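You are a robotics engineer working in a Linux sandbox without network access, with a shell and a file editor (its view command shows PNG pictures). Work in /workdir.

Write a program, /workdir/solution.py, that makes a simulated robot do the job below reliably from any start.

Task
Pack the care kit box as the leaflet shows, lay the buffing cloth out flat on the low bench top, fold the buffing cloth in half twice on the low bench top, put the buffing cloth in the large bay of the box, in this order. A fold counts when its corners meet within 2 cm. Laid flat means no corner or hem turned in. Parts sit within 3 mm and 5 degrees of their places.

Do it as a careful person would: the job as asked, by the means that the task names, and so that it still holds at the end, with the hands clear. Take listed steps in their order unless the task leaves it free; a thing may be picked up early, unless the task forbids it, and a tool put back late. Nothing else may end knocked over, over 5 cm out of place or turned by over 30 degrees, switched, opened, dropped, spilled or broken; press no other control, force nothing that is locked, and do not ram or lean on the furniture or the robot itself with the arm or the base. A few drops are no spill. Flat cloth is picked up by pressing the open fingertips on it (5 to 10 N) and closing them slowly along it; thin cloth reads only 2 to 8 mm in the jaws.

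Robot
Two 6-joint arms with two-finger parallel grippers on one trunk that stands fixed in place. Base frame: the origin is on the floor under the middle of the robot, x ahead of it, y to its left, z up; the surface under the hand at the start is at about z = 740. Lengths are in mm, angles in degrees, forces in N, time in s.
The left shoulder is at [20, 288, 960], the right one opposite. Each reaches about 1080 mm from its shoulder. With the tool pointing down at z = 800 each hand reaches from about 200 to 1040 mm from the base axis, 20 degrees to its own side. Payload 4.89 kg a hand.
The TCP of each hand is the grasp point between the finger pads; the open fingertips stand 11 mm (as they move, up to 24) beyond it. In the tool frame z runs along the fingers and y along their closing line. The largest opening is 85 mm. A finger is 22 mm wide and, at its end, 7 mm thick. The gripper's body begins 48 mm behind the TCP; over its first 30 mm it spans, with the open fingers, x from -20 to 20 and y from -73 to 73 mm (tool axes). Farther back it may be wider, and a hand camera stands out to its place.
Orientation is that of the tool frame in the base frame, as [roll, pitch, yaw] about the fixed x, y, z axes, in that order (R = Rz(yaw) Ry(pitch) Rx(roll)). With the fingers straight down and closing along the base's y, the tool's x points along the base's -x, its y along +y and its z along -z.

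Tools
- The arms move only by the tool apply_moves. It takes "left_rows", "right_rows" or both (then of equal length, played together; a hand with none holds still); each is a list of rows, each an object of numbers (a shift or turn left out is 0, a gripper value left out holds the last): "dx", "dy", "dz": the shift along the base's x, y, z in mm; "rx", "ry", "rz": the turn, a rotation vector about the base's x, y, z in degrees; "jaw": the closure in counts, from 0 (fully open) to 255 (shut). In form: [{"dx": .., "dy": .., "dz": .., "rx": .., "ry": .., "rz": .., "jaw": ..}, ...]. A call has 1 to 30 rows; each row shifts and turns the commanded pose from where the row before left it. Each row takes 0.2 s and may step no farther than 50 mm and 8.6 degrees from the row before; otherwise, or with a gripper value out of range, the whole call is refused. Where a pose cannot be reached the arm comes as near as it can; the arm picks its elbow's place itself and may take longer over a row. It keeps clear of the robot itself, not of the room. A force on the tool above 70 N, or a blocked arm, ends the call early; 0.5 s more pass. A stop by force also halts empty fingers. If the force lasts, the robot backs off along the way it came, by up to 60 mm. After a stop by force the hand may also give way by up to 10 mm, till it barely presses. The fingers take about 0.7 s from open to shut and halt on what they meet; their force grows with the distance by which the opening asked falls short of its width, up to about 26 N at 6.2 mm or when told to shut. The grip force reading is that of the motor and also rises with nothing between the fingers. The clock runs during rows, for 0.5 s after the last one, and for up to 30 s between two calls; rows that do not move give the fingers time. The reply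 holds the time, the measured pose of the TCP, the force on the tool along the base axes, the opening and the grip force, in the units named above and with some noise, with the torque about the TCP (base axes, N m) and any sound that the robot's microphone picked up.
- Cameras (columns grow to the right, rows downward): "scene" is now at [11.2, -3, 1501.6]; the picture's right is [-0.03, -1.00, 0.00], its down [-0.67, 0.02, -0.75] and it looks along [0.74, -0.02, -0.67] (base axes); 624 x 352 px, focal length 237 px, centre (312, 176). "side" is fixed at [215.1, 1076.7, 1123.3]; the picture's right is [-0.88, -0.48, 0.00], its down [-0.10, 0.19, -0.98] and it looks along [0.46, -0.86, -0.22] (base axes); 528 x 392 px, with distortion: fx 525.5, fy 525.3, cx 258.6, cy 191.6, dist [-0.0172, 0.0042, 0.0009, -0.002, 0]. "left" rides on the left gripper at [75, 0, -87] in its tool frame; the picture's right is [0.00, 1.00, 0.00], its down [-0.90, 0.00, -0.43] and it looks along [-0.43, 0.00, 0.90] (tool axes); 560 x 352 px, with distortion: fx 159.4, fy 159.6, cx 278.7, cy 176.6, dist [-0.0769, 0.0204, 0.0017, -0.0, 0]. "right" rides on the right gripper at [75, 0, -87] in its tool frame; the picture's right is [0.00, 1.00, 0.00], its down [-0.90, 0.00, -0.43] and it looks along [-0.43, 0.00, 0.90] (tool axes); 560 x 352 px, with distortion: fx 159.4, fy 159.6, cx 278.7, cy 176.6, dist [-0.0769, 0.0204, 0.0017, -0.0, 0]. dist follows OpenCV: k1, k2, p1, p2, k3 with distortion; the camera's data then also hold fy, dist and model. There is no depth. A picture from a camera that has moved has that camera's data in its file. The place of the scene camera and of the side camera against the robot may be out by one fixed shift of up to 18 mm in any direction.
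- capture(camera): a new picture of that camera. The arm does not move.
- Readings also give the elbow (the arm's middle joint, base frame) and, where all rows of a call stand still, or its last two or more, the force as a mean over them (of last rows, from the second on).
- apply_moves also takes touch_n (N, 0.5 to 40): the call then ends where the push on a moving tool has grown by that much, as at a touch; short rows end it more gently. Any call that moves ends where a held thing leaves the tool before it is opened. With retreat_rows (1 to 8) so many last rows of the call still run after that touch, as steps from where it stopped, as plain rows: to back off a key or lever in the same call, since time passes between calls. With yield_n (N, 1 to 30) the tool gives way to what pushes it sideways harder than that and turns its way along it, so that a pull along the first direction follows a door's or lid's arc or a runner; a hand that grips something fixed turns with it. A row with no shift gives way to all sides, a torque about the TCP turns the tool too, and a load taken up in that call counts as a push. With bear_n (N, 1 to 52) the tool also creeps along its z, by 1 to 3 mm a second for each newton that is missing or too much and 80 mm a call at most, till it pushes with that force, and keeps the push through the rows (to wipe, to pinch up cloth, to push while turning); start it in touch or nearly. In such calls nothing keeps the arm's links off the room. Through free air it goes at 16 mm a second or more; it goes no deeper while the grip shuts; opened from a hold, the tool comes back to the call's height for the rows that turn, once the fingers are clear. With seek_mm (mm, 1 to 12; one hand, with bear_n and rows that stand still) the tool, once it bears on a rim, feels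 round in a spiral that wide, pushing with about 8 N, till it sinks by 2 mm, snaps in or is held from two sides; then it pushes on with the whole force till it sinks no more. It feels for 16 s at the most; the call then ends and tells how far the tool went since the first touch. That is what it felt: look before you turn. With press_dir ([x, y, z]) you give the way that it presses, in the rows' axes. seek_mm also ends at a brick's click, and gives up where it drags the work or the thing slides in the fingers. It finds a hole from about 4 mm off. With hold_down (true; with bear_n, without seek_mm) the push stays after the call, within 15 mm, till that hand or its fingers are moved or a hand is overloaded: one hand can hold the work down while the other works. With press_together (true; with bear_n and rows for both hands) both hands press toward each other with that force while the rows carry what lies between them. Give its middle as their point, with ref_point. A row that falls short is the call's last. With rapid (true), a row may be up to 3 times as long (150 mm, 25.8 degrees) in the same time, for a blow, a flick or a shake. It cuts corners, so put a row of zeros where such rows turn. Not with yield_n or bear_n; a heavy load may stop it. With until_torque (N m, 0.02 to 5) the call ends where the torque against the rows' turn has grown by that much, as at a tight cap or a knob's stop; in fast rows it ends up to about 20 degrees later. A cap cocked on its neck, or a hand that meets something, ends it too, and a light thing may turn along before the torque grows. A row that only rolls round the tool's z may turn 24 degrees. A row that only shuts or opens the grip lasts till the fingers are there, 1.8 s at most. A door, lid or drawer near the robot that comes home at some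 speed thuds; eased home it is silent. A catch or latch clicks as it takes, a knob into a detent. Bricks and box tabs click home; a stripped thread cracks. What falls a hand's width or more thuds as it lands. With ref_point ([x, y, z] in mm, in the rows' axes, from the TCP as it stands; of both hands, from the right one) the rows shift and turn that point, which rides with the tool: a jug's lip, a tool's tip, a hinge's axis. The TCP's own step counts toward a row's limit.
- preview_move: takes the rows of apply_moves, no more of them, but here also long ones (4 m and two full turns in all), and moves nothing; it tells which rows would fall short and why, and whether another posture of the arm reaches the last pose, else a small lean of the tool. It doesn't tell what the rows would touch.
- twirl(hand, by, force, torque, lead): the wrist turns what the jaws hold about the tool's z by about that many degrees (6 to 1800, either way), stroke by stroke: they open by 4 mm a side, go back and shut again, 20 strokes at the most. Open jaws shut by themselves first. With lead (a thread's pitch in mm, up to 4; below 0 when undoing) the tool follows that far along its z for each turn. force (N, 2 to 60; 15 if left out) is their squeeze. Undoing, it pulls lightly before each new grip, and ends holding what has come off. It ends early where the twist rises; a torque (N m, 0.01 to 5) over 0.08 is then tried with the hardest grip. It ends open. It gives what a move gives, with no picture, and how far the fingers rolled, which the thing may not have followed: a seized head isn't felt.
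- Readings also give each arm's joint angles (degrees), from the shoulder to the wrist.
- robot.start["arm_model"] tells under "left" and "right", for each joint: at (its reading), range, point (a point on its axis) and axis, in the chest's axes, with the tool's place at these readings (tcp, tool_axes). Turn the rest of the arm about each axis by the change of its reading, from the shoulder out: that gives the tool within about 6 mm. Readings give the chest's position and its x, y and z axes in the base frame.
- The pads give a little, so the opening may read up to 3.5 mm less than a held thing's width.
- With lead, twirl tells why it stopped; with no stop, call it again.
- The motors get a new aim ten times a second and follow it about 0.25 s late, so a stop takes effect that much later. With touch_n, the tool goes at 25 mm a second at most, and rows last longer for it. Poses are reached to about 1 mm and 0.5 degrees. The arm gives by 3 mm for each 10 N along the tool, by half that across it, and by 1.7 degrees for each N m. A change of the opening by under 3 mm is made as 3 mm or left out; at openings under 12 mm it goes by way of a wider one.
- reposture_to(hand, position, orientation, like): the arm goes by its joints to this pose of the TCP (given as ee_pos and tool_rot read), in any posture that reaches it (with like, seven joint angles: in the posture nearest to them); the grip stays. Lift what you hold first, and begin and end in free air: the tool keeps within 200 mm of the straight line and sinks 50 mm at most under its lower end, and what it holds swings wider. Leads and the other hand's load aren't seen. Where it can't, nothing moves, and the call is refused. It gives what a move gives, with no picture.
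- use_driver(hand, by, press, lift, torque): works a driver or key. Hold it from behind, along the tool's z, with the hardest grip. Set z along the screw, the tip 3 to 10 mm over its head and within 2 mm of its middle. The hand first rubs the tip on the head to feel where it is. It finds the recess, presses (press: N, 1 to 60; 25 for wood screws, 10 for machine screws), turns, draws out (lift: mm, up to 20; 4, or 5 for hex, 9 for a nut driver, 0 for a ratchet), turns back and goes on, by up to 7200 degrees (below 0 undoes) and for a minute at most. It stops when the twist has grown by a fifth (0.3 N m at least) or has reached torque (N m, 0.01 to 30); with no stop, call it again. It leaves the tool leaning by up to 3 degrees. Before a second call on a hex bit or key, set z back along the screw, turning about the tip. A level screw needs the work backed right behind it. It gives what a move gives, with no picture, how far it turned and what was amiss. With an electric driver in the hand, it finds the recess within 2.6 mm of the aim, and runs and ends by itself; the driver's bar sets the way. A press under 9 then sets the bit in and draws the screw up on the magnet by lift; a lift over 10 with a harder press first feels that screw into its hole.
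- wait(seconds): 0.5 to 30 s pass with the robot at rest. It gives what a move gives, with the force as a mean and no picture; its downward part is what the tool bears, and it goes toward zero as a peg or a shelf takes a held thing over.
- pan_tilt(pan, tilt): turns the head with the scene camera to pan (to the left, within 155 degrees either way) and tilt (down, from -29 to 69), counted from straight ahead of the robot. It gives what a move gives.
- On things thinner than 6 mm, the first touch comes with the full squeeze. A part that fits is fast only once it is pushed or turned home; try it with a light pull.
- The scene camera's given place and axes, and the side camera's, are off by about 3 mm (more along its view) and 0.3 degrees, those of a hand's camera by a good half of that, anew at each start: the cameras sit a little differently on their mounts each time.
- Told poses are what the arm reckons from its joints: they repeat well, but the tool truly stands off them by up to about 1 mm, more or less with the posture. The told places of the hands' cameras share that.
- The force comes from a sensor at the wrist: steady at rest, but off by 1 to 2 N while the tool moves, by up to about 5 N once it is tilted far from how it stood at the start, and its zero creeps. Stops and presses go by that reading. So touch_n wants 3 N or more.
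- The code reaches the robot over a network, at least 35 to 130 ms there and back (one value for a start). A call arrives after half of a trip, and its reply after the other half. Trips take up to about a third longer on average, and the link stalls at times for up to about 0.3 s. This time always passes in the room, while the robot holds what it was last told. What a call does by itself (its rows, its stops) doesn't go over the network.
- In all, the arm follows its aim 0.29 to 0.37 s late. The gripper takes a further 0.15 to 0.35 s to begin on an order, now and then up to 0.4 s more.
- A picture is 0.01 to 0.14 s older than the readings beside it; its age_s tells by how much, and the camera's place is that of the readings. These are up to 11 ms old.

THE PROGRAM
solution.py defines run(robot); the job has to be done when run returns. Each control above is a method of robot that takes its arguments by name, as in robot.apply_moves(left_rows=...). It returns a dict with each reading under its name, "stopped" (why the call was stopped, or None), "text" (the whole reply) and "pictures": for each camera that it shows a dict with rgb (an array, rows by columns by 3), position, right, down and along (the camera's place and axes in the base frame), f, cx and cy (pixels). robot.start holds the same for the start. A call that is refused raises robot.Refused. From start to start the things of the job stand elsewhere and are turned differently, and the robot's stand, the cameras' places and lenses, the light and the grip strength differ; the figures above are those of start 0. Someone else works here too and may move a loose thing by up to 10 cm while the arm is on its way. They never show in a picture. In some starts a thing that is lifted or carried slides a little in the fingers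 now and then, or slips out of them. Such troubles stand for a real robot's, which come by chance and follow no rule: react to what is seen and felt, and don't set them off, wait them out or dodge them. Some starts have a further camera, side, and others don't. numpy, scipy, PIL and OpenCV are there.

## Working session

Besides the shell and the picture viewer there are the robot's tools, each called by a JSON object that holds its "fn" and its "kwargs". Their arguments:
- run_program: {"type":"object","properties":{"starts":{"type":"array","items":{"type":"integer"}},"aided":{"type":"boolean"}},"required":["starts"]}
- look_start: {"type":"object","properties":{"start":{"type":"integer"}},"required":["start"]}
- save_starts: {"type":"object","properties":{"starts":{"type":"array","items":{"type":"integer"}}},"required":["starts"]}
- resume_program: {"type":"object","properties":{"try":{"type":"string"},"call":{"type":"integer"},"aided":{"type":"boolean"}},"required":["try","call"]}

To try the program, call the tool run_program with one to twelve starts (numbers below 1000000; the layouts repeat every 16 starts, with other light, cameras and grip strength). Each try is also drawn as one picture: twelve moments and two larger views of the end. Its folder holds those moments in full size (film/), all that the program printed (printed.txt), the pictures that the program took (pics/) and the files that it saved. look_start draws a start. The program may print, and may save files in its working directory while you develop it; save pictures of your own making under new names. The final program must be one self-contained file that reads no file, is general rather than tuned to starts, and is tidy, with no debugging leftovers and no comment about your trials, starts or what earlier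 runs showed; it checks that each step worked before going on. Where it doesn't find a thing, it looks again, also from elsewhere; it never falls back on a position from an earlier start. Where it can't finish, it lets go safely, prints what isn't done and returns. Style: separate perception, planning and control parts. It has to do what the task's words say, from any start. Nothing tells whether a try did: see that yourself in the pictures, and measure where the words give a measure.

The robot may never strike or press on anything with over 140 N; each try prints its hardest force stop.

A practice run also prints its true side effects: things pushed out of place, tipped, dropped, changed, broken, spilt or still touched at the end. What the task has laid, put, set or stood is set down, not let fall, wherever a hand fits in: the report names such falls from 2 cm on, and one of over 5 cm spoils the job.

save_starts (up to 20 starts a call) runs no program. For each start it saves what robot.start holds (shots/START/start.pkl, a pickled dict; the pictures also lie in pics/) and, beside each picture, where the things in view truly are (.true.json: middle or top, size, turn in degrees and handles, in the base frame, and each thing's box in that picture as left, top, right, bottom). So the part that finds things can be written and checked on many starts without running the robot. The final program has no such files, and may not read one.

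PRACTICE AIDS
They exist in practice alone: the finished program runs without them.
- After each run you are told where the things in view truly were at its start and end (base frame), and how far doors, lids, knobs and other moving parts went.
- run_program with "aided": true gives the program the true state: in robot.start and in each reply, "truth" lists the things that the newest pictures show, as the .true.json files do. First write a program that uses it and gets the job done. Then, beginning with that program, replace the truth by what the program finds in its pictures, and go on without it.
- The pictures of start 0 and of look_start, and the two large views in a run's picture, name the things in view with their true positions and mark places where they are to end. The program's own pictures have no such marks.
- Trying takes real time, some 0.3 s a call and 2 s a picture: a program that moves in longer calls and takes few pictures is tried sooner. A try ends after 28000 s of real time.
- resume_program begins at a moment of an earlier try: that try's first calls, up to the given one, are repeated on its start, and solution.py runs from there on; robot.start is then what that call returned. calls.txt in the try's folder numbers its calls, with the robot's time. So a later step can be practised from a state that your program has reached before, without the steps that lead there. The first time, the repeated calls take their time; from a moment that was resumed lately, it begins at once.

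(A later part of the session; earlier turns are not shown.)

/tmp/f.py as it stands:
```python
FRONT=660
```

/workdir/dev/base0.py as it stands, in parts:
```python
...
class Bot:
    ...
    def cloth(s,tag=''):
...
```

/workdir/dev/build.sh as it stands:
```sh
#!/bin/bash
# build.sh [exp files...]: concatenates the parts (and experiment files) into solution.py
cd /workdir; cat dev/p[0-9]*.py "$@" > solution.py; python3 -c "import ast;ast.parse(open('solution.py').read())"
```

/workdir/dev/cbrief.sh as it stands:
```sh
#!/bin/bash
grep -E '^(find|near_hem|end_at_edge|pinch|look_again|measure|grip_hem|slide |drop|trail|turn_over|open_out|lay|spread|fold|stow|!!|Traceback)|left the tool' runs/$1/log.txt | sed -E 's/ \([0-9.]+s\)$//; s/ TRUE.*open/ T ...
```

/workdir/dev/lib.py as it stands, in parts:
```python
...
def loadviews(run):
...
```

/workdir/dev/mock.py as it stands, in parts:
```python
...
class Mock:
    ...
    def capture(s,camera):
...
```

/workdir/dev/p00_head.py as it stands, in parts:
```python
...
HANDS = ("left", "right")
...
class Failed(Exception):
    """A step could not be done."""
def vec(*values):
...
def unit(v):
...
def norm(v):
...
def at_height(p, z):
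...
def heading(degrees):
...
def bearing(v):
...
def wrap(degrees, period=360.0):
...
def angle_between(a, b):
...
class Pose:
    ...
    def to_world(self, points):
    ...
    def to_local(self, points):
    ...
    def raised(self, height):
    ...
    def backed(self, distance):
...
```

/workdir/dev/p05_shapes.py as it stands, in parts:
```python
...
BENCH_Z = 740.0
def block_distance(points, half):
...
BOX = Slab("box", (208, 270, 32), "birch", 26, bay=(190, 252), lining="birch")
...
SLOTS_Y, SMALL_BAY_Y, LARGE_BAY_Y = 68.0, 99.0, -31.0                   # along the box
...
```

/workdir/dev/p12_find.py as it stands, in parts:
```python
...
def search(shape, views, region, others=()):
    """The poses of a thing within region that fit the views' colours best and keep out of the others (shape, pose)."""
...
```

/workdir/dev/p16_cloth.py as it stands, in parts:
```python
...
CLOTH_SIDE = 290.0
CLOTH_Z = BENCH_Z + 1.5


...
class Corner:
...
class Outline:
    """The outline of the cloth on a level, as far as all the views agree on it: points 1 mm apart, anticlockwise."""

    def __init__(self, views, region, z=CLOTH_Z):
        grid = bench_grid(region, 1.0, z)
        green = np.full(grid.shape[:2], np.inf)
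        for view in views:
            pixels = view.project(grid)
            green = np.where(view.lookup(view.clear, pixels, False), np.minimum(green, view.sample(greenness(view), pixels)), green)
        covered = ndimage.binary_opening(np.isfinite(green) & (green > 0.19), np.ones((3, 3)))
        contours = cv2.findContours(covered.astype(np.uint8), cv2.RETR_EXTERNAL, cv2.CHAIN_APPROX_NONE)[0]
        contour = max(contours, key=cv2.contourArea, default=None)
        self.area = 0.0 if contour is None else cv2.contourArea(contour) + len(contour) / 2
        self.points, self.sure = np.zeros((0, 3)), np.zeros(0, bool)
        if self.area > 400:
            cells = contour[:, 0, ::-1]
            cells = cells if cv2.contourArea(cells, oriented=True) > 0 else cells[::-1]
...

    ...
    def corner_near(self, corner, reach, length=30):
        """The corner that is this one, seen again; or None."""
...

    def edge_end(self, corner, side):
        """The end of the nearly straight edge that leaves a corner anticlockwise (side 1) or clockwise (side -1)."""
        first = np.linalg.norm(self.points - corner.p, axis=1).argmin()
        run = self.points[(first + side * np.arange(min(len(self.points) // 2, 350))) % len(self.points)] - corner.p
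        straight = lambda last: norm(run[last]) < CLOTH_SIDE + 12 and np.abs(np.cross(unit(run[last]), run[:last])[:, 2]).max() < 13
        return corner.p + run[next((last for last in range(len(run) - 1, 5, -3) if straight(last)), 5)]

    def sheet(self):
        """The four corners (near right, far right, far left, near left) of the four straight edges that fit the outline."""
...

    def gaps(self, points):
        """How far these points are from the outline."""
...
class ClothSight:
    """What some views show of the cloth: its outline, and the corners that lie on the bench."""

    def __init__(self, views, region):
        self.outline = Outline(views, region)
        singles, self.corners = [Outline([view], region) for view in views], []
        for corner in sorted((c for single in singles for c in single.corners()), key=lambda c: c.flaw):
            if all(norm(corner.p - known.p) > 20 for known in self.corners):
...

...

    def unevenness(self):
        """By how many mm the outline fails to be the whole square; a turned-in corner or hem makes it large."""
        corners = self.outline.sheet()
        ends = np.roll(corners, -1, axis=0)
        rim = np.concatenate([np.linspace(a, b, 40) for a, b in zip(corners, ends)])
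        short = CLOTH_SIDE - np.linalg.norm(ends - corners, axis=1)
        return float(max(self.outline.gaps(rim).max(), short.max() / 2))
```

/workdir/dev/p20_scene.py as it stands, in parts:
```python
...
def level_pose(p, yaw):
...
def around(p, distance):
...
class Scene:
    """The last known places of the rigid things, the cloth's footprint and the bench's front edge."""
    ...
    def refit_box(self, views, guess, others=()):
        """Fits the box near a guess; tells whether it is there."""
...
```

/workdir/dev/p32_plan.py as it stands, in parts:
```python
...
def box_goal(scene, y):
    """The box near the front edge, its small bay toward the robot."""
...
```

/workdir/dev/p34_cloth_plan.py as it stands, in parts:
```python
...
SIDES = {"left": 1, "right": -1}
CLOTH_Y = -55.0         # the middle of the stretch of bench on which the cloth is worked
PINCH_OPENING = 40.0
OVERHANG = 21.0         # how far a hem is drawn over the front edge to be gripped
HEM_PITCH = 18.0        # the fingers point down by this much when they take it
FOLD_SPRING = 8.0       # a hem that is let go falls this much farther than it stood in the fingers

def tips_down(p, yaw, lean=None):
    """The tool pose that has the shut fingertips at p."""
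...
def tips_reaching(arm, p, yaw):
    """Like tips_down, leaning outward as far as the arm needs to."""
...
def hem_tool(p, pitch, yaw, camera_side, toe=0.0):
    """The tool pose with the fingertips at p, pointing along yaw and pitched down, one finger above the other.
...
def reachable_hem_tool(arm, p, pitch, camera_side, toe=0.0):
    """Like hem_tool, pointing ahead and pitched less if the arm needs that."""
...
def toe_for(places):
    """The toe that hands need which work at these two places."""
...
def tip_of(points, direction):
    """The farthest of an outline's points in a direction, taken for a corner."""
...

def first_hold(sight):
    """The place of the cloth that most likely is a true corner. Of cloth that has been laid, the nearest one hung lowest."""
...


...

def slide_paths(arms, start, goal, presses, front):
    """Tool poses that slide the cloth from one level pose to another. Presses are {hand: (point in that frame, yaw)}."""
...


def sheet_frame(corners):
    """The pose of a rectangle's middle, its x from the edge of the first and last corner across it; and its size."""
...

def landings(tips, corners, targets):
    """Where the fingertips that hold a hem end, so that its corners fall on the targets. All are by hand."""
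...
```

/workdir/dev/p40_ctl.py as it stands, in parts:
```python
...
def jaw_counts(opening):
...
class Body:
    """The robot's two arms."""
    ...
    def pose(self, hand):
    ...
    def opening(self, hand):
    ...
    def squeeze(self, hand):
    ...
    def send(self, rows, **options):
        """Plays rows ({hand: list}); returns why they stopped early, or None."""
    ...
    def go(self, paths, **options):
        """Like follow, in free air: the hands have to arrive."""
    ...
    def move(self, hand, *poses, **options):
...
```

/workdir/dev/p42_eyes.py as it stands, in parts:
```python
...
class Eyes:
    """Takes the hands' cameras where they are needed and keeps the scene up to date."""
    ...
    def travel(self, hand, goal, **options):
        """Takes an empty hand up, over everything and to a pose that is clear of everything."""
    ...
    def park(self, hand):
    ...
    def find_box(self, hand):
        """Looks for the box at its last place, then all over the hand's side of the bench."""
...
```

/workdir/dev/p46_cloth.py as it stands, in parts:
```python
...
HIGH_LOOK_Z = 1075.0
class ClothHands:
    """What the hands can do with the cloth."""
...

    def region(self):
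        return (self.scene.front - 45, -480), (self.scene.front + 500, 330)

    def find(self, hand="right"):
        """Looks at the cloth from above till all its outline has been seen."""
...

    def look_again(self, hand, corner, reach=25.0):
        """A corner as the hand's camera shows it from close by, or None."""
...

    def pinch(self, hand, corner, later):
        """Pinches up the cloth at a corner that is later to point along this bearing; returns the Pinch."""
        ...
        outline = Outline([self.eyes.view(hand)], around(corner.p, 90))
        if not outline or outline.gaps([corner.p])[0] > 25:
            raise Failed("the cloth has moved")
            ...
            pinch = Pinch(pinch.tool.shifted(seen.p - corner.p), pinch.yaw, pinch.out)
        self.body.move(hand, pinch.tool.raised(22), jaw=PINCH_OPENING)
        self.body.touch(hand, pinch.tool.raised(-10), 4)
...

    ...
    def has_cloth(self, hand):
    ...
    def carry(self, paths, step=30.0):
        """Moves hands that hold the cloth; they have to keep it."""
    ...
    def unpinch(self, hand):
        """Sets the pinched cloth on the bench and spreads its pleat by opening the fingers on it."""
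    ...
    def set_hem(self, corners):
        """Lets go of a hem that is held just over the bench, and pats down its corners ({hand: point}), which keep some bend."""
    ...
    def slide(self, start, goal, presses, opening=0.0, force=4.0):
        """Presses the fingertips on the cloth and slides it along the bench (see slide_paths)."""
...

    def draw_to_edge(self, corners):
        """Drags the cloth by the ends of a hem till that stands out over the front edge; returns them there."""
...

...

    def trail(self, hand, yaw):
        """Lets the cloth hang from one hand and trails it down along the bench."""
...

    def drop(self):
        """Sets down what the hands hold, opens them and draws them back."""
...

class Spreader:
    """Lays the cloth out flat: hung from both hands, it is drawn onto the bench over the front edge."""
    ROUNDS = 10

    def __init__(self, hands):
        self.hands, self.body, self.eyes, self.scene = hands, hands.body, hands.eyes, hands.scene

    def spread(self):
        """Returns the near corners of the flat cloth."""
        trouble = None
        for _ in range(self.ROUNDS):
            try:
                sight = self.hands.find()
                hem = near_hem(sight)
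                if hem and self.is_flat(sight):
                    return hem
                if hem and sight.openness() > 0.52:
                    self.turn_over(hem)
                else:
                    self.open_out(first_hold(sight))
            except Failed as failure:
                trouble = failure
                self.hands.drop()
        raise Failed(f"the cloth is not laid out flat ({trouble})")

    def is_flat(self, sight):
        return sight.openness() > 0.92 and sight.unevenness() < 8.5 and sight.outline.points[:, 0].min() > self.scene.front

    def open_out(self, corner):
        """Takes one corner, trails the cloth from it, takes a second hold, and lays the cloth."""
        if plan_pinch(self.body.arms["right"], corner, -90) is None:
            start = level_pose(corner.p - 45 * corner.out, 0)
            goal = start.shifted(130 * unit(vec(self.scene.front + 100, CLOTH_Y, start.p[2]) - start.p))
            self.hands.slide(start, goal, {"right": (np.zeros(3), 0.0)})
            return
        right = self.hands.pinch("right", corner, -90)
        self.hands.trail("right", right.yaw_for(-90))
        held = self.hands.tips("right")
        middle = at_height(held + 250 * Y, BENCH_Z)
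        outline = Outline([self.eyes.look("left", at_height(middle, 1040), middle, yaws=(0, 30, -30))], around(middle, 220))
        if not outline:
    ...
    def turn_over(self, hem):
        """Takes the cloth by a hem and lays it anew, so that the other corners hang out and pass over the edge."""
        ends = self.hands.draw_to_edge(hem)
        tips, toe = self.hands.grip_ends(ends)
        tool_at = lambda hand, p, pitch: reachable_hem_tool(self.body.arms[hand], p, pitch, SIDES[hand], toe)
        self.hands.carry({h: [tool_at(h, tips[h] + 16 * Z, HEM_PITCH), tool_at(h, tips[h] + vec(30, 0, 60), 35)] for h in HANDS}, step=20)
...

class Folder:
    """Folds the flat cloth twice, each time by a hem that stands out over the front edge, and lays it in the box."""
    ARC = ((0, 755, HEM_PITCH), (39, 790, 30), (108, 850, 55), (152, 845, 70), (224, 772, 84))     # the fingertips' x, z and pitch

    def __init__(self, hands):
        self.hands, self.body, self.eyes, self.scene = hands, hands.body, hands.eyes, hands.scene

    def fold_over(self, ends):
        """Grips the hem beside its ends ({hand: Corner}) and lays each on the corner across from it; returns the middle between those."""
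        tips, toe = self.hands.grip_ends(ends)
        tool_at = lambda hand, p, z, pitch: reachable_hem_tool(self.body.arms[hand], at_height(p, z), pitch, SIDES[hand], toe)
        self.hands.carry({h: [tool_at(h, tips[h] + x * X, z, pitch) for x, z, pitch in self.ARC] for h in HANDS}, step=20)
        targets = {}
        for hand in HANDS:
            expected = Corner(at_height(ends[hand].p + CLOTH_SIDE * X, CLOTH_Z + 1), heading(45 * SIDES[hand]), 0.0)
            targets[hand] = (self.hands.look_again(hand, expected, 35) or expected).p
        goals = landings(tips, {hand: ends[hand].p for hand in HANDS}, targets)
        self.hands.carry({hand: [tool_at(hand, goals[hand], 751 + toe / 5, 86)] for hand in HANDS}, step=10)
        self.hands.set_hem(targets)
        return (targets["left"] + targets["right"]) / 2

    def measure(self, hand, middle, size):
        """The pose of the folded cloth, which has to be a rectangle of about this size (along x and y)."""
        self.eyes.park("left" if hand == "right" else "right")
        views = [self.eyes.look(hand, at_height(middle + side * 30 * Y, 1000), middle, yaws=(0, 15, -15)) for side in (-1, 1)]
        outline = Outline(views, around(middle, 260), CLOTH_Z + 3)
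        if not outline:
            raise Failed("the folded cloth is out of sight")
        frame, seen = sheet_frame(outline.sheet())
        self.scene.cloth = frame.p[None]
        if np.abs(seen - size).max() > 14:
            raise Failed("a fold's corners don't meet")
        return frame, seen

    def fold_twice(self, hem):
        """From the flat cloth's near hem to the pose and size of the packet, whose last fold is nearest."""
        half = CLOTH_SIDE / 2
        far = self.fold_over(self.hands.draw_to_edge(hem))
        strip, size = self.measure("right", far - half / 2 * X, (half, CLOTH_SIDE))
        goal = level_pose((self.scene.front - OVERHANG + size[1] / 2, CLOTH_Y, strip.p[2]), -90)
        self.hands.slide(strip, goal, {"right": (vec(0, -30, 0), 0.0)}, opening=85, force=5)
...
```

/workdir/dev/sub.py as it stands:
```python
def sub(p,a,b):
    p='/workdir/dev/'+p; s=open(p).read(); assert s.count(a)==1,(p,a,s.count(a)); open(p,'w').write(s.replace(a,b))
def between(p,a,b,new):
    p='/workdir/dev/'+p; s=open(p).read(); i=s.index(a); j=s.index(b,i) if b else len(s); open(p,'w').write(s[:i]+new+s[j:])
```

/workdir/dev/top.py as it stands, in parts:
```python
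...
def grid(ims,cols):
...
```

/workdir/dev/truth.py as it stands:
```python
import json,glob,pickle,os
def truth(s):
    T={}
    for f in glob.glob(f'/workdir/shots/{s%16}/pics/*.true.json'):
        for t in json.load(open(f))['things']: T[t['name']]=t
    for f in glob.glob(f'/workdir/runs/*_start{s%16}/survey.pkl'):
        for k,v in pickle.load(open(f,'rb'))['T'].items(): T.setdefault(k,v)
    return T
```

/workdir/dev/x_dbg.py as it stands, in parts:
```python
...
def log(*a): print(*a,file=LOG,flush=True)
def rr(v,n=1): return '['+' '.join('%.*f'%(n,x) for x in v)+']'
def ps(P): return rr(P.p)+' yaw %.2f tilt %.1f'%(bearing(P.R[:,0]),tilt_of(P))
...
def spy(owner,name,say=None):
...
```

```bash
cd /workdir/dev; cp -r /workdir/dev /workdir/dev_bak_1540; cat > /tmp/ed.py <<'E'
from sub import *
# ---- perception
between('p16_cloth.py','    def edge_end(self','    def sheet(self)','''    def edge_end(self, corner, side):
        """The end of the nearly straight edge that leaves a corner anticlockwise (side 1) or clockwise (side -1)."""
        first = np.linalg.norm(self.points - corner.p, axis=1).argmin()
        run = self.points[(first + side * np.arange(len(self.points) // 2)) % len(self.points)] - corner.p
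        straight = lambda last: np.abs(np.cross(unit(run[last]), run[:last])[:, 2]).max() < 13
        return corner.p + max((run[last] for last in range(5, len(run), 3) if straight(last)), key=norm, default=run[5])

''')
sub('p16_cloth.py','''        self.points, self.sure = np.zeros((0, 3)), np.zeros(0, bool)
        if self.area > 400:
''','''        self.points, self.sure, self.core = np.zeros((0, 3)), np.zeros(0, bool), None
        if self.area > 400:
            inside = cv2.drawContours(np.zeros(covered.shape, np.uint8), [contour], 0, 1, cv2.FILLED)
            self.core = grid.reshape(-1, 3)[cv2.distanceTransform(inside, cv2.DIST_L2, 5).argmax()]       # farthest from the outline
''')
between('p16_cloth.py','    def unevenness(self)',None,'''    def unevenness(self):
        """By how many mm the outline fails to be the whole square; a turned-in corner or hem makes it large."""
        corners = self.outline.sheet()
        ends = np.roll(corners, -1, axis=0)
        rim = np.concatenate([np.linspace(a, b, 40) for a, b in zip(corners, ends)])
        short = CLOTH_SIDE - np.linalg.norm(ends - corners, axis=1)
        return float(max(self.outline.gaps(rim).max(), short.max() / 2))

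    def misfold(self, folds):
        """About how far apart the corners are, at most, of cloth that should be folded in half so many times."""
        corners = self.outline.sheet()
        sides = np.sort(np.linalg.norm(np.roll(corners, -1, axis=0) - corners, axis=1))
        wanted = vec(FOLDED_SIDE, FOLDED_SIDE, *[CLOTH_SIDE if folds == 1 else FOLDED_SIDE] * 2)
        inside = np.min([np.cross(unit(b - a), self.outline.points - a)[:, 2] for a, b in zip(corners, np.roll(corners, -1, axis=0))])
        return float(max(2 * (sides - wanted).max(), (wanted - sides).max(), -2 * inside))
''')
sub('p16_cloth.py','CLOTH_Z = BENCH_Z + 1.5\n','FOLDED_SIDE = 143.5     # a fold takes up a little of it\nCLOTH_Z = BENCH_Z + 1.5\n')
sub('p16_cloth.py','''    def __init__(self, views, region):
        self.outline = Outline(views, region)
        singles, self.corners = [Outline([view], region) for view in views], []
''','''    def __init__(self, views, region, z=CLOTH_Z):
        self.outline = Outline(views, region, z)
        singles, self.corners = [Outline([view], region, z) for view in views], []
''')
# ---- planning
between('p34_cloth_plan.py','def first_hold','def slide_paths','''def first_hold(sight, tries):
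    """The place of the cloth that most likely is a true corner; the next likely one after each vain try."""
    points = sight.outline.points
    corners = [corner for corner in sight.corners if corner.flaw < 2]
    if sight.openness() > 0.33:         # it has been laid, so its sharp tips are corners too
        corners = [tip_of(points, unit(max(points - sight.outline.core, key=norm))), tip_of(points, -X)] + corners
    return corners[tries % len(corners)] if corners else tip_of(points, -X)


def second_hold(outline, held):
    """Where to take cloth that trails from a held corner: at a neighbouring corner if one shows, else where the
    hem comes out of the far fold, so that the greater part hangs on one side."""
    points = outline.points[outline.sure]
    reach = np.linalg.norm((points - held)[:, :2], axis=1)
    axis = unit(at_height(points[reach.argmax()] - held, 0))
    for corner in outline.corners():
        aside = np.cross(corner.p - held, axis)[2]
        if abs(aside) > 25 and corner.flaw < (1.3 if aside > 0 else 0.9) and 200 < norm(corner.p - held) < 290:
            return corner
    return tip_of(points[reach > min(205, reach.max() - 30)], heading(bearing(axis) - 68))


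def hem_frame(ends):
    """The pose of the middle of a hem ({hand: Corner}), its x into the cloth; and the hem's length."""
    along = ends["left"].p - ends["right"].p
    return level_pose((ends["left"].p + ends["right"].p) / 2, bearing(along) - 90), norm(along)


def best_hem(sight):
    """The ends ({hand: Corner}) of the best stretch of hem that runs from a true corner, on the near side or a flank; or None."""
    options = []
    for corner, (hand, other) in itertools.product([c for c in sight.corners if c.flaw < 1.6], (HANDS, HANDS[::-1])):
        p = sight.outline.edge_end(corner, SIDES[hand])
        end = next((c for c in sight.corners if norm(c.p - p) < 28), Corner(p, unit(p - corner.p), 9.0))
        ends = {hand: corner, other: end}
        frame, length = hem_frame(ends)
        askew = abs(bearing(frame.R[:, 0]))
        if 190 < length < CLOTH_SIDE + 28 and askew < 115:
            options.append((corner.flaw + min(end.flaw, 3) / 2 + askew / 40 + abs(CLOTH_SIDE - length) / 60, ends))
    return min(options, key=lambda option: option[0])[1] if options else None


def hem_insets(ends):
    """From each end of a hem to the middle of the fingers that take it. They leave free what may be turned under there."""
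    length = hem_frame(ends)[1]
    if length < CLOTH_SIDE - 16 and all(end.flaw < 2 for end in ends.values()):
        return dict.fromkeys(HANDS, min(HEM_INSET + CLOTH_SIDE - length, (length - 120) / 2, 60))
    return {hand: HEM_INSET if end.flaw < 2 else 38.0 for hand, end in ends.items()}


''')
sub('p34_cloth_plan.py','HEM_PITCH = 18.0 ','HEM_INSET = 17.0        # from a corner to the middle of the fingers that take it\nHEM_PITCH = 18.0 ')
sub('p34_cloth_plan.py','FOLD_SPRING = 8.0 ','FOLD_SPRING = 12.0')
sub('p34_cloth_plan.py','''def landings(''','''def sheet_ends(frame, size):
    """The ends ({hand: Corner}) of the near edge of a rectangle."""
    return {hand: Corner(frame.to_world((-size[0] / 2, SIDES[hand] * size[1] / 2, 0)), frame.R @ heading(180 - 45 * SIDES[hand]), 0.0) for hand in HANDS}


def landings(''')
# ---- control
between('p46_cloth.py','    def region(self)','    def look_again','''    def find(self, height=HIGH_LOOK_Z, z=CLOTH_Z):
        """Looks at the cloth from above till all its outline has been seen."""
        front = self.scene.front
        near = self.scene.cloth.mean(axis=0) if len(self.scene.cloth) else vec(front + 200, CLOTH_Y - 100, 0)
        hand, other = HANDS if near[1] > 60 else HANDS[::-1]
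        self.eyes.park(other)
        region = (front - 70, -480), (front + 500, 480)
        look = lambda p, shift: self.eyes.look(hand, at_height(p + shift, height), at_height(p, BENCH_Z), yaws=(0, 30, -30))
        views = [look(near, side * (height - BENCH_Z) / 5 * Y) for side in (-1, 1)]
        for elsewhere in (vec(0, -220, 0), vec(0, 220, 0), vec(160, 0, 0), vec(-100, 0, 0)):
            outline = Outline(views, region, z)
            if outline and outline.sure.all():
                break
            views.append(look(outline.points[~outline.sure].mean(axis=0) if outline else near + elsewhere, 0 * Y))
        sight = ClothSight(views, region, z)
        if not sight.outline:
            raise Failed("the cloth wasn't found")
        self.scene.cloth = at_height(sight.outline.middle, BENCH_Z)[None]
        return sight

''')
between('p46_cloth.py','    def draw_to_edge','    def trail(self','''    def steer(self, hand, start, goal):
        """Slides and turns the cloth as a whole, with the open fingertips on either side of a point."""
        half_turn = wrap(bearing(start.R[:, 0]) - bearing(goal.R[:, 0])) / 2
        self.slide(start, goal, {hand: (np.zeros(3), half_turn - bearing(start.R[:, 0]))}, opening=85, force=5)

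    def draw_to_edge(self, ends, insets):
        """Drags the cloth by the ends of a hem till that stands out over the front edge; returns them there."""
        hem, length = hem_frame(ends)
        goal = level_pose((self.scene.front - OVERHANG, CLOTH_Y, CLOTH_Z), 0)
        presses = {hand: (vec(max(40, self.scene.front + 20 - end.p[0]), SIDES[hand] * (length / 2 - insets[hand] - 12), 0), 0.0) for hand, end in ends.items()}
        self.slide(hem, goal, presses)
        return {hand: self.end_at_edge(self.eyes.view(hand), end, SIDES[hand] * insets[hand]) for hand, end in sheet_ends(goal, (0, length)).items()}

    def end_at_edge(self, view, expected, inset, overhang=OVERHANG):
        """The end of a hem that has been drawn over the front edge, and is to be gripped inset to the right of it."""
        outline = Outline([view], around(expected.p, 110), CLOTH_Z - 4)
        y = (outline.corner_near(expected, 25) or expected).p[1]
        hem = outline.points[np.abs(outline.points[:, 1] - y + inset) < 8, 0]
        if not len(hem) or not -10 < self.scene.front - hem.min() - overhang < 13:
            raise Failed("the cloth's hem is not at the edge")
        return Corner(vec(hem.min(), y, CLOTH_Z), expected.out, expected.flaw)

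    def grip_hem(self, places, toe=0.0, opening=45.0, z=BENCH_Z - 1, overhang=OVERHANG):
        """Takes the hem that stands out over the front edge. Places are {hand: (y, the camera's side)}."""
        x = self.scene.front - 1 - toe / 6
        stages = [(x - overhang - 29, 860, 60), (x - overhang - 31, 800, 45), (x - overhang - 21, z + 12, HEM_PITCH + 3)]
        self.body.go({h: [hem_tool((sx, y, sz), pitch, 0, side, toe) for sx, sz, pitch in stages] for h, (y, side) in places.items()}, jaw=opening)
        self.body.go({h: [hem_tool((x, y, z), HEM_PITCH, 0, side, toe)] for h, (y, side) in places.items()}, step=15)
        self.body.send({hand: [{"jaw": 255}, {}] for hand in places})
        if not all(self.has_cloth(hand) for hand in places):
            raise Failed("the hem is not in the fingers")
        return {hand: vec(x, y, z) for hand, (y, _) in places.items()}

    def grip_ends(self, ends, insets):
        """Takes such a hem beside its ends ({hand: Corner}); returns the places of the fingertips, and the hands' toe."""
        places = {hand: end.p[1] - SIDES[hand] * insets[hand] for hand, end in ends.items()}
        toe = toe_for(places.values())
        return self.grip_hem({hand: (y, SIDES[hand]) for hand, y in places.items()}, toe), toe

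''')
between('p46_cloth.py','class Spreader','    def open_out','''class Spreader:
    """Lays the cloth out flat: hung from both hands, it is drawn onto the bench over the front edge."""
    ROUNDS = 14

    def __init__(self, hands):
        self.hands, self.body, self.eyes, self.scene = hands, hands.body, hands.eyes, hands.scene

    def spread(self):
        """Returns the near hem of the flat cloth."""
        trouble, before, stalls, tries = "it stays folded", 0.0, 0, 0
        for number in range(self.ROUNDS):
            try:
                sight = self.hands.find()
                hem, openness = best_hem(sight), sight.openness()
                if openness < min(before + 0.02, 0.95):
                    stalls += 1 if openness > 0.6 else 2
                before = 0.0
                if (block_distance(self.scene.places[BOX].to_local(sight.outline.points)[:, :2], BOX.half[:2]) < -5).sum() > 100:
                    self.fetch(sight)
                elif not hem or openness < 0.35 or stalls > 1:
                    stalls, tries = 0, tries + 1
                    self.open_out(first_hold(sight, max(tries - 2, 0)))
                elif abs(bearing(hem_frame(hem)[0].R[:, 0])) > 60:
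                    self.swing(sight, hem)
                elif openness > 0.95 and sight.unevenness() < 7.5 + number / 4 and sight.outline.points[:, 0].min() > self.scene.front:
                    return hem
                else:
                    self.turn_over(hem)
                    before = openness
            except Failed as failure:
                trouble = failure
                self.hands.drop()
        raise Failed(f"the cloth is not laid out flat ({trouble})")

    def fetch(self, sight):
        """Takes cloth that lies badly in or on the box back to the bare bench."""
        self.hands.pinch("left", Corner(sight.outline.core - 18 * X, -X, 9.0), 180, inside=True)
        self.hands.carry({"left": [tips_reaching(self.body.arms["left"], at_height(self.hands.tips("left"), 1120), 0)]})
        self.hands.trail("left", 0.0)
        self.hands.unpinch("left")

    def swing(self, sight, hem):
        """Turns the cloth so that a hem faces the robot."""
        frame = hem_frame(hem)[0]
        start = Pose(sight.outline.core, frame.R)
        place = start.to_local(frame.p)
        self.hands.steer("right", start, level_pose((self.scene.front + 60 - place[0], CLOTH_Y - place[1] / 2, start.p[2]), 0))

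''')
sub('p46_cloth.py','''        ends = self.hands.draw_to_edge(hem)
        tips, toe = self.hands.grip_ends(ends)
''','''        insets = hem_insets(hem)
        ends = self.hands.draw_to_edge(hem, insets)
        tips, toe = self.hands.grip_ends(ends, insets)
''')
sub('p46_cloth.py','def pinch(self, hand, corner, later):','def pinch(self, hand, corner, later, inside=False):')
sub('p46_cloth.py','if not outline or outline.gaps([corner.p])[0] > 25:','if not outline or outline.gaps([corner.p])[0] > 25 and not inside:')
sub('p46_cloth.py','''        self.body.move(hand, pinch.tool.raised(22), jaw=PINCH_OPENING)''','''        self.body.move(hand, pinch.tool.raised(50 if inside else 22), jaw=PINCH_OPENING)''')
between('p46_cloth.py','class Folder',None,'''class Folder:
    """Folds the flat cloth twice, each time by a hem that stands out over the front edge, and lays it in the box."""
    ARC = ((0, 755, HEM_PITCH), (39, 790, 30), (108, 850, 55), (152, 845, 70), (224, 772, 84))     # the fingertips' x, z and pitch
    INSETS = dict.fromkeys(HANDS, HEM_INSET)
    DEPTH = 45.0        # the packet is gripped this far in, behind the springy loop of its last fold
    LAYING = ((135, 136, 60), (94, 112, 60), (42, 92, 60), (8, 72, 60), (-16, 44, 62), (-30, 14, 64))       # along the bay, height, pitch

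    def __init__(self, hands):
        self.hands, self.body, self.eyes, self.scene = hands, hands.body, hands.eyes, hands.scene

    def measure(self, folds):
        """The pose and size of the cloth; None unless it is the neat rectangle that so many folds make."""
        sight = self.hands.find(1000, CLOTH_Z + 3)
        return sheet_frame(sight.outline.sheet()) if sight.misfold(folds) < FOLD_LIMIT else None

    def fold_over(self, ends):
        """Grips the hem beside its ends ({hand: Corner}) and lays each on the corner across from it."""
        tips, toe = self.hands.grip_ends(ends, self.INSETS)
        tool_at = lambda hand, p, z, pitch: reachable_hem_tool(self.body.arms[hand], at_height(p, z), pitch, SIDES[hand], toe)
        self.hands.carry({h: [tool_at(h, tips[h] + x * X, z, pitch) for x, z, pitch in self.ARC] for h in HANDS}, step=20)
        targets = {}
        for hand in HANDS:
            expected = Corner(at_height(ends[hand].p + CLOTH_SIDE * X, CLOTH_Z + 1), heading(45 * SIDES[hand]), 0.0)
            targets[hand] = (self.hands.look_again(hand, expected, 35) or expected).p
        goals = landings(tips, {hand: ends[hand].p for hand in HANDS}, targets)
        self.hands.carry({hand: [tool_at(hand, goals[hand], 751 + toe / 5, 86)] for hand in HANDS}, step=10)
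        self.hands.set_hem(targets)
        self.scene.cloth = ((targets["left"] + targets["right"]) / 2 - FOLDED_SIDE / 2 * X)[None]

    def first_fold(self, hem):
        self.fold_over(self.hands.draw_to_edge(hem, self.INSETS))

    def to_edge(self, hand, sheet, size, y, overhang):
        """Slides folded cloth till its near edge stands out over the bench's; returns that edge's ends there."""
        goal = level_pose((self.scene.front - overhang + size[0] / 2, y, sheet.p[2]), 0)
        self.hands.steer(hand, sheet, goal)
        self.eyes.travel(hand, tips_down((self.scene.front + 46 - overhang, y, BENCH_Z + 85), 0))
        view = self.eyes.view(hand)
        return {h: self.hands.end_at_edge(view, end, SIDES[h] * HEM_INSET, overhang) for h, end in sheet_ends(goal, size).items()}

    def second_fold(self, strip, size):
        if size[0] < size[1]:
            strip, size = strip @ level_pose((0, 0, 0), 90), size[::-1]
        self.fold_over(self.to_edge("right", strip, size, CLOTH_Y, OVERHANG))

    def bay(self):
        """The pose of the middle of the large bay's floor, its x toward the right wall."""
        return self.scene.places[BOX] @ level_pose((0, LARGE_BAY_Y, BOX.half[2] - BOX.depth), 180)

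    def stow(self, packet, size):
        """Takes the packet by the middle of its last fold and lays it in the large bay, drawing it in over the rim."""
        y = hem_frame(self.to_edge("left", packet, size, 0.0, self.DEPTH))[0].p[1]
        tip = self.hands.grip_hem({"left": (y, -1)}, opening=58, z=BENCH_Z + 1, overhang=self.DEPTH)["left"]
        over = lambda along, z, pitch: hem_tool(self.bay().to_world((along, 0, z)), pitch, bearing(self.bay().R[:, 0]), -1)
        rise = [hem_tool(tip + vec(dx, 0, dz), pitch, 0, -1) for dx, dz, pitch in ((0, 16, HEM_PITCH), (20, 70, 40), (60, 190, 60))]
        self.hands.carry({"left": rise + [over(190, 195, 60), over(90, 215, 60)]}, step=25)
        view, box = self.eyes.view("left"), self.scene.places[BOX]
        if not (self.scene.refit_box([view], box) or self.scene.find_box([view], around(box.p, 130))):
            raise Failed("the box is out of sight")
        self.hands.carry({"left": [over(140, 195, 60)] + [over(*stage) for stage in self.LAYING]}, step=15)
        self.body.send({"left": [{"jaw": jaw_counts(28)}, {}, {}]})
        self.body.move("left", self.body.pose("left").backed(self.DEPTH + 35), step=15)
        self.scene.cloth = self.bay().p[None]

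    def is_stowed(self):
        """Whether the packet lies neatly within the large bay."""
        sight = self.hands.find(1000, self.bay().p[2] + 6)
        return sight.misfold(2) < FOLD_LIMIT + 4 and np.abs(self.bay().to_local(sight.outline.points)[:, :2]).max() < BOX.bay[0] / 2 + 4
''')
sub('p34_cloth_plan.py','FOLD_SPRING =','FOLD_LIMIT = 20.0       # a fold counts when its corners meet within this\nFOLD_SPRING =')
E
python3 /tmp/ed.py && cat > /tmp/v.py <<'E'
exec(open('/workdir/dev/lib.py').read())
import re
for run in ['034_start0','035_start0','035_start7','036_start6','036_start11','036_start15','039_start10']:
    V=loadviews(run); L=open(f'/workdir/runs/{run}/log.txt').read().split('\n'); vs=[]; k=0
    for l in L:
        m=re.match(r'   view (\d+)',l)
        if m: vs.append(int(m[1]))
        if l.startswith('measure') or l.startswith('stow'):
            k+=1; views=[V[n] for n in (vs[-2:] if l[0]=='m' else vs[-1:])]; f=views[0].e['front']
            s=ClothSight(views,((f-70,-480),(f+500,480)),CLOTH_Z+3 if l[0]=='m' else 752); c=s.outline.sheet()
            print(run,l[:4],'misfold %.1f'%s.misfold(min(k,2)),np.round(np.linalg.norm(np.roll(c,-1,0)-c,axis=1)),re.search(r'GAPS \[[^]]*\]',l)[0])
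E
python3 /tmp/v.py
```

```text
[132, 134, 141, 146, 147, 155, 157, 159, 173]Traceback (most recent call last):
  File "/tmp/ed.py", line 1, in <module>
    from sub import *
ModuleNotFoundError: No module named 'sub'
```

```bash
cd /workdir/dev; export PYTHONPATH=/workdir/dev; python3 /tmp/ed.py; cat > /tmp/v.py <<'E'
exec(open('/workdir/dev/lib.py').read())
import re
for run in ['034_start0','035_start0','035_start7','036_start6','036_start11','036_start15','039_start10']:
    V=loadviews(run); L=open(f'/workdir/runs/{run}/log.txt').read().split('\n'); vs=[]; k=0
    for l in L:
        m=re.match(r'   view (\d+)',l)
        if m: vs.append(int(m[1]))
        if l.startswith('measure') or l.startswith('stow'):
            k+=1; views=[V[n] for n in (vs[-2:] if l[0]=='m' else vs[-1:])]; f=views[0].e['front']
            s=ClothSight(views,((f-70,-480),(f+500,480)),CLOTH_Z+3 if l[0]=='m' else 752); c=s.outline.sheet()
            print(run,l[:4],'misfold %.1f'%s.misfold(min(k,2)),np.round(np.linalg.norm(np.roll(c,-1,0)-c,axis=1)),re.search(r'GAPS \[[^]]*\]',l)[0])
E
python3 /tmp/v.py
```

```text
Traceback (most recent call last):
  File "/tmp/v.py", line 1, in <module>
    exec(open('/workdir/dev/lib.py').read())
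    ~~~~^^^^^^^^^^^^^^^^^^^^^^^^^^^^^^^^^^^^
  File "<string>", line 3, in <module>
  File "/workdir/dev/p00_head.py", line 9, in <module>
    import cv2
ModuleNotFoundError: No module named 'cv2'
```

```bash
cd /workdir/dev; echo $PYTHONPATH; python3 /tmp/v.py
```

```text
034_start0 meas misfold 12.8 [146. 291. 142. 296.] GAPS [7 8 287 287 294 294]
034_start0 meas misfold 12.9 [146. 141. 144. 150.] GAPS [8 9 11 12 19 20]
034_start0 stow misfold 11.8 [145. 148. 147. 149.] GAPS [3 7 7 11 11 11]
035_start0 meas misfold 8.4 [145. 282. 141. 293.] GAPS [4 7 281 283 285 287]
035_start0 meas misfold 15.2 [143. 138. 144. 151.] GAPS [5 6 7 21 24 26]
035_start0 stow misfold 17.3 [146. 148. 145. 152.] GAPS [7 8 10 11 14 14]
035_start7 meas misfold 9.3 [143. 287. 144. 295.] GAPS [8 9 287 292 293 298]
035_start7 meas misfold 7.6 [144. 147. 146. 147.] GAPS [3 4 5 8 10 12]
035_start7 stow misfold 11.5 [146. 147. 145. 149.] GAPS [2 4 6 8 8 9]
036_start6 meas misfold 16.7 [143. 280. 141. 298.] GAPS [5 9 286 287 287 288]
036_start6 meas misfold 8.6 [145. 142. 143. 148.] GAPS [3 7 7 19 21 24]
036_start6 stow misfold 17.0 [143. 146. 148. 152.] GAPS [4 14 16 21 22 25]
036_start11 meas misfold 16.4 [143. 278. 141. 298.] GAPS [8 16 281 284 286 289]
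036_start11 meas misfold 12.6 [148. 138. 144. 150.] GAPS [9 10 14 19 20 21]
036_start11 stow misfold 12.8 [138. 150. 147. 147.] GAPS [11 11 16 18 21 22]
036_start15 meas misfold 12.9 [145. 286. 131. 294.] GAPS [5 13 282 286 290 294]
036_start15 meas misfold 33.0 [160. 140. 158. 153.] GAPS [2 9 39 40 45 45]
036_start15 stow misfold 39.8 [133. 163. 150. 163.] GAPS [4 14 37 40 41 42]
039_start10 meas misfold 14.9 [142. 285. 143. 297.] GAPS [6 14 282 285 285 289]
039_start10 meas misfold 10.6 [145. 144. 143. 149.] GAPS [4 8 9 13 16 18]
039_start10 stow misfold 407.0 [218. 231. 107. 347.] GAPS [11 44 134 135 175 177]
```

```bash
cd /workdir/dev; cat > /tmp/ed.py <<'E'
from sub import *
between('p16_cloth.py','        wanted = vec(FOLDED_SIDE',None,'''        halved = sides[:2 * folds] - FOLDED_SIDE
        whole = abs(sides[2:].mean() - CLOTH_SIDE) if folds == 1 else 0.0
        outside = np.max([np.cross(self.outline.points - a, unit(b - a))[:, 2] for a, b in zip(corners, np.roll(corners, -1, axis=0))])
        return float(max(2 * halved.max(), -halved.min(), whole, 1.5 * outside))
''')
sub('p16_cloth.py','FOLDED_SIDE = 143.5     # a fold takes up a little of it','FOLDED_SIDE = CLOTH_SIDE / 2')
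E
python3 - < /tmp/ed.py; python3 /tmp/v.py | cut -c1-90
cat > c4.py <<'E'
def TC(robot,tag):
    robot.capture(camera='scene'); log('>>',tag,gaps(),tc())
def run(robot):
    body, scene = Body(robot), Scene(); scene.front=610.
    eyes = Eyes(body, scene); hands=ClothHands(body, eyes, scene); f=Folder(hands)
    scene.places[BOX]=level_pose((770,305,756),90); scene.cloth=vec(815,-50,740)[None]
    eyes.find_box('left'); scene.cloth=vec(815,-50,740)[None]
    f.stow(*f.measure(2)); TC(robot,'stowed'); log('>> neat',f.is_stowed())
E
cat > x_clog.py <<'E'
# cloth logging (development only)
def tc():
    t=CTX['truth'].get('buffing cloth'); return 'TRUE '+' '.join(rr(c,0) for c in t['own_corners'])+' top %.0f open %.2f'%(t['top_z'],t['lies_open']) if t else ''
def gaps():
    t=CTX['truth'].get('buffing cloth')
    if not t: return ''
    c=np.array(t['own_corners']); return 'GAPS '+rr(sorted(norm(c[i]-c[j]) for i,j in itertools.combinations(range(4),2)),0)
cs=lambda c:'%s %.0f f%.1f'%(rr(c.p[:2],0),bearing(c.out),c.flaw) if c else 'None'
tm=lambda r,s,*a,**k:'t=%.0f'%s.body.reading['time_s']
spy(ClothHands,'find',lambda r,s,*a:('open %.2f uneven %.1f '%(r.openness(),r.unevenness())+' | '.join(map(cs,r.corners[:4]))+' '+tc()) if not a else 'close')
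spy(ClothHands,'pinch',lambda r,s,h,c,o,**k:'%s %s yaw %.0f lean %.0f o%.1f/%.0f %s'%(h,cs(c),r.yaw,angle_between(r.tool.R[:,2],-Z),s.body.opening(h),s.body.squeeze(h),tc()))
spy(ClothHands,'look_again',lambda r,s,h,c,*a:'%s exp %s seen %s %s'%(h,cs(c),cs(r),tc()))
spy(ClothHands,'grip_hem',lambda r,s,*a,**k:' '.join('y%.0f o%.1f/%.0f'%(r[h][1],s.body.opening(h),s.body.squeeze(h)) for h in r))
spy(ClothHands,'slide'); spy(ClothHands,'drop'); spy(ClothHands,'trail',lambda r,s,h,y:'%s yaw %.0f'%(h,y))
for n in ('turn_over','open_out','swing','fetch'): spy(Spreader,n,tm)
spy(Spreader,'lay',lambda r,s,*a,**k:'apart %.0f'%norm(np.subtract(*(s.body.pose(h).to_world(24*Z) for h in HANDS)))); spy(Spreader,'spread',lambda r,s:'FLAT t=%.0f'%s.body.reading['time_s'])
spy(ClothSight,'misfold',lambda r,s,n:'%d %.1f %s %s'%(n,r,gaps(),tc()))
spy(Folder,'measure',lambda r,s,*a:r and '%s size %s'%(ps(r[0]),rr(r[1]))); spy(Folder,'stow',tm); spy(Folder,'fold_over',tm); spy(Folder,'is_stowed',lambda r,s:r)
spy(globals(),'best_hem',lambda r,s:r and 'L %s R %s'%(cs(r['left']),cs(r['right'])))
spy(ClothHands,'end_at_edge',lambda r,s,v,e,*a:'exp %s seen %s %s'%(cs(e),cs(r),tc()))
E
sed -i 's/near_hem|/best_hem|swing|fetch|misfold|is_stowed|>>|/' cbrief.sh; cat m1.py; sed -n 1,60p mock.py
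```

```text
034_start0 meas misfold 6.2 [146. 291. 142. 296.] GAPS [7 8 287 287 294 294]
034_start0 meas misfold 9.9 [146. 141. 144. 150.] GAPS [8 9 11 12 19 20]
034_start0 stow misfold 8.8 [145. 148. 147. 149.] GAPS [3 7 7 11 11 11]
035_start0 meas misfold 6.3 [145. 282. 141. 293.] GAPS [4 7 281 283 285 287]
035_start0 meas misfold 12.2 [143. 138. 144. 151.] GAPS [5 6 7 21 24 26]
035_start0 stow misfold 14.3 [146. 148. 145. 152.] GAPS [7 8 10 11 14 14]
035_start7 meas misfold 5.3 [143. 287. 144. 295.] GAPS [8 9 287 292 293 298]
035_start7 meas misfold 4.6 [144. 147. 146. 147.] GAPS [3 4 5 8 10 12]
035_start7 stow misfold 8.5 [146. 147. 145. 149.] GAPS [2 4 6 8 8 9]
036_start6 meas misfold 6.1 [143. 280. 141. 298.] GAPS [5 9 286 287 287 288]
036_start6 meas misfold 5.6 [145. 142. 143. 148.] GAPS [3 7 7 19 21 24]
036_start6 stow misfold 14.0 [143. 146. 148. 152.] GAPS [4 14 16 21 22 25]
036_start11 meas misfold 7.6 [143. 278. 141. 298.] GAPS [8 16 281 284 286 289]
036_start11 meas misfold 9.6 [148. 138. 144. 150.] GAPS [9 10 14 19 20 21]
036_start11 stow misfold 9.8 [138. 150. 147. 147.] GAPS [11 11 16 18 21 22]
036_start15 meas misfold 13.6 [145. 286. 131. 294.] GAPS [5 13 282 286 290 294]
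036_start15 meas misfold 30.0 [160. 140. 158. 153.] GAPS [2 9 39 40 45 45]
036_start15 stow misfold 36.8 [133. 163. 150. 163.] GAPS [4 14 37 40 41 42]
039_start10 meas misfold 7.2 [142. 285. 143. 297.] GAPS [6 14 282 285 285 289]
039_start10 meas misfold 7.6 [145. 144. 143. 149.] GAPS [4 8 9 13 16 18]
039_start10 stow misfold 404.0 [218. 231. 107. 347.] GAPS [11 44 134 135 175 177]
def run(robot):
    global Outline
    body, scene = Body(robot), Scene(); scene.front=FRONT
    eyes = Eyes(body, scene); hands = ClothHands(body, eyes, scene); sp=Spreader(hands); fo=Folder(hands)
    eyes.find_box=lambda h:None; scene.places[BOX]=box_goal(scene,305)
    class O:
        sure=np.ones(200,bool)
        def __init__(s,*a): s.points=vec(FRONT+140,-80,741.5)+np.array([heading(a)*vec(70,195,0) for a in np.linspace(0,360,200)])
        def gaps(s,p): return [0]
        def corner_near(s,c,r): return c
        def corners(s): return [Corner(vec(FRONT+70,-90,741.5),heading(195),.5)]
        def sheet(s): return SH.pop(0)
    Outline=O; hands.end_at_edge=lambda v,e,s:e
    rect=lambda x,y,a,b:np.array([[x-a,y-b,744],[x+a,y-b,744],[x+a,y+b,744],[x-a,y+b,744.]])
    SH=[rect(FRONT+197,-55,72,145),rect(FRONT+197,-55,72,72)]
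    for p,o in ((vec(938,-119,741.5),76),(vec(1030,-59,741.5),70),(vec(FRONT+70,-140,741.5),180),(vec(FRONT+270,70,741.5),50),(vec(FRONT+270,-200,741.5),-50)):
        eyes.park('left'); eyes.park('right')
        class S: corners=[Corner(p,heading(o),.5)]
        scene.cloth=p[None].copy(); print(p,robot.n); sp.open_out(S.corners[0])
    for sw in (0,-30,65,-65):
        F=level_pose((FRONT+170,-55,741.5),sw); print('turn',sw,robot.n)
        C={'left':Corner(F.to_world((-145,145,0)),heading(135+sw),0),'right':Corner(F.to_world((-145,-145,0)),heading(225+sw),0)}
        sp.turn_over(C)
    F=level_pose((FRONT+170,-55,741.5),0);C={'left':Corner(F.to_world((-145,145,0)),heading(135),0),'right':Corner(F.to_world((-145,-145,0)),heading(225),0)}
    print('fold',robot.n); p=fo.fold_twice(C); print('stow',robot.n); fo.stow(*p)
    for h in HANDS:
        body.move(h,tips_down((FRONT,0,1000),0),jaw=0); print('drop',robot.n); hands.drop()
"""Kinematic mock robot to catch script bugs offline. usage: mock.py start"""
import sys,pickle,os,numpy as np,copy
os.chdir('/tmp'); sys.path.insert(0,'/workdir/dev')
from truth import truth
G={}; exec(compile(open('/workdir/solution.py').read(),'solution.py','exec'),G)
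from scipy.spatial.transform import Rotation
class Mock:
    class Refused(Exception): pass
    def __init__(s,n):
        s.start=pickle.load(open(f'/workdir/shots/{n}/start.pkl','rb')); s.T=list(truth(n).values()); s.start['truth']=s.T
        s.K={h:G['Kinematics'](s.start,h) for h in G['HANDS']}; s.r=dict(s.start); s.t=0; s.n=0
        s.P={h:G['Pose'](np.array(s.start[h+'_ee_pos']),Rotation.from_euler('xyz',s.start[h+'_tool_rot'],degrees=True).as_matrix()) for h in s.K}
    def apply_moves(s,left_rows=None,right_rows=None,**o):
        s.n+=1
        for h,rows in (('left',left_rows),('right',right_rows)):
            if not rows: continue
            assert 1<=len(rows)<=30
            bad=None
            for r in rows:
                d=np.array([r.get(k,0) for k in ('dx','dy','dz')],float); w=np.array([r.get(k,0) for k in ('rx','ry','rz')],float)
                assert np.linalg.norm(d)<=50 and np.linalg.norm(w)<=8.6,(d,w)
                s.P[h]=G['Pose'](s.P[h].p+d,G['turn'](w)@s.P[h].R); q=s.K[h].solve(s.P[h])
                if q is None: bad=s.P[h]
                else:
                    if abs(q[5]-s.r[h+'_joint angles'][6])>60: print('ROLL JUMP',h,s.n)
                    s.r[h+'_joint angles']=list(np.insert(q,2,0))
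                if 'jaw' in r: s.r[h+'_opening']=max(85-r['jaw']/2.95,2.); s.r[h+'_finger_force']=25
            if bad: print('UNREACHABLE call',s.n,h,bad.p.round(),bad.R[:,2].round(2))
            s.r[h+'_ee_pos']=list(s.P[h].p); s.r[h+'_tool_rot']=list(Rotation.from_matrix(s.P[h].R).as_euler('xyz',degrees=True))
        s.t+=.2*len(left_rows or right_rows)+.6; s.r.update(time_s=round(s.t,1),stopped=None,text=''); return dict(s.r)
    def wait(s,seconds): s.t+=seconds; return dict(s.r,stopped=None)
    def pan_tilt(s,pan,tilt): return dict(s.r,stopped=None)
    def capture(s,camera):
        p=dict(s.start['pictures'].get(camera,s.start['pictures']['scene']))
        if camera in s.P:
            P=s.P[camera]; p.update(position=list(P.to_world([75,0,-87])),right=list(P.R@[0,1,0]),down=list(P.R@[-.9026,0,-.4305]),along=list(P.R@[-.4305,0,.9026]))
        return dict(pictures={camera:p},truth=s.T)
m=Mock(int(sys.argv[1])); G['run'](m); print('mock ok: calls',m.n,'time',round(m.t))
```

```bash
cd /workdir/dev; cat > m1.py <<'E'
def run(robot):
    global Outline
    body, scene = Body(robot), Scene(); scene.front=FRONT
    eyes = Eyes(body, scene); hands = ClothHands(body, eyes, scene); sp=Spreader(hands); fo=Folder(hands)
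    scene.places[BOX]=box_goal(scene,305); scene.refit_box=lambda *a:True
    class O:
        sure=np.ones(200,bool)
        def __init__(s,*a): s.points=vec(FRONT+140,-80,741.5)+np.array([heading(a)*vec(70,195,0) for a in np.linspace(0,360,200)])
        def gaps(s,p): return [0]
        def corner_near(s,c,r): return c
        def corners(s): return [Corner(vec(FRONT+70,-90,741.5),heading(195),.5)]
    Outline=O; hands.end_at_edge=lambda v,e,*a:e
    class S: outline=O()
    for p,o in ((vec(938,-119,741.5),76),(vec(FRONT+70,-140,741.5),180)):
        eyes.park('left'); eyes.park('right')
        scene.cloth=p[None].copy(); print(p,robot.n); sp.open_out(Corner(p,heading(o),.5))
    for sw in (0,-30,58,-58,90,-110):
        F=level_pose((FRONT+170,-55,741.5),sw); print('turn',sw,robot.n)
        C={'left':Corner(F.to_world((-145,125,0)),heading(135+sw),0),'right':Corner(F.to_world((-145,-125,0)),heading(225+sw),0)}
        S.outline.core=F.p
        sp.turn_over(C) if abs(sw)<60 else sp.swing(S,C)
    F=level_pose((FRONT+170,-55,741.5),0);C=sheet_ends(F,(290,290))
    print('fold',robot.n); fo.first_fold(C); print('f2',robot.n); fo.second_fold(level_pose((FRONT+197,-55,744),2),vec(144,290)); print('stow',robot.n); fo.stow(level_pose((FRONT+197,-55,744),2),vec(144,144))
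    print('fetch',robot.n); S.outline.core=fo.bay().p; sp.fetch(S)
    for h in HANDS:
        body.move(h,tips_down((FRONT,0,1000),0),jaw=0); print('drop',robot.n); hands.drop()
E
cd ..; for f in 610 660; do echo FRONT=$f > /tmp/f.py; dev/build.sh /tmp/f.py dev/m1.py; python3 dev/mock.py 0 2>&1 | tail -40 | tr '\n' ';' ; echo; done; dev/build.sh dev/c4.py dev/x_dbg.py dev/x_clog.py
```

```text
[ 938.  -119.   741.5] 2;[ 680.  -140.   741.5] 29;turn 0 53;turn -30 70;turn 58 87;turn -58 104;turn 90 121;turn -110 127;fold 132;f2 148;stow 164;fetch 179;drop 192;drop 201;mock ok: calls 209 time 488;
[ 938.  -119.   741.5] 2;UNREACHABLE call 29 right [ 947. -255.  900.] [-0. -0. -1.];[ 730.  -140.   741.5] 29;turn 0 53;UNREACHABLE call 55 right [ 947. -255.  900.] [ 0. -0. -1.];turn -30 70;UNREACHABLE call 71 left [958.  62. 900.] [ 0.28  0.   -0.96];UNREACHABLE call 72 right [ 962. -172.  900.] [ 0.14 -0.   -0.99];turn 58 87;UNREACHABLE call 88 left [958.  62. 900.] [ 0.28 -0.   -0.96];UNREACHABLE call 89 right [ 962. -172.  900.] [ 0.14 -0.   -0.99];turn -58 104;UNREACHABLE call 105 left [958.  62. 900.] [ 0.28 -0.   -0.96];UNREACHABLE call 106 right [ 962. -172.  900.] [ 0.14 -0.   -0.99];turn 90 121;UNREACHABLE call 122 left [958.  62. 900.] [ 0.28 -0.   -0.96];UNREACHABLE call 123 right [ 962. -172.  900.] [ 0.14 -0.   -0.99];turn -110 127;fold 132;f2 148;stow 164;UNREACHABLE call 165 right [ 921. -121.  900.] [-0.    0.09 -1.  ];fetch 178;drop 191;drop 200;mock ok: calls 208 time 488;
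```

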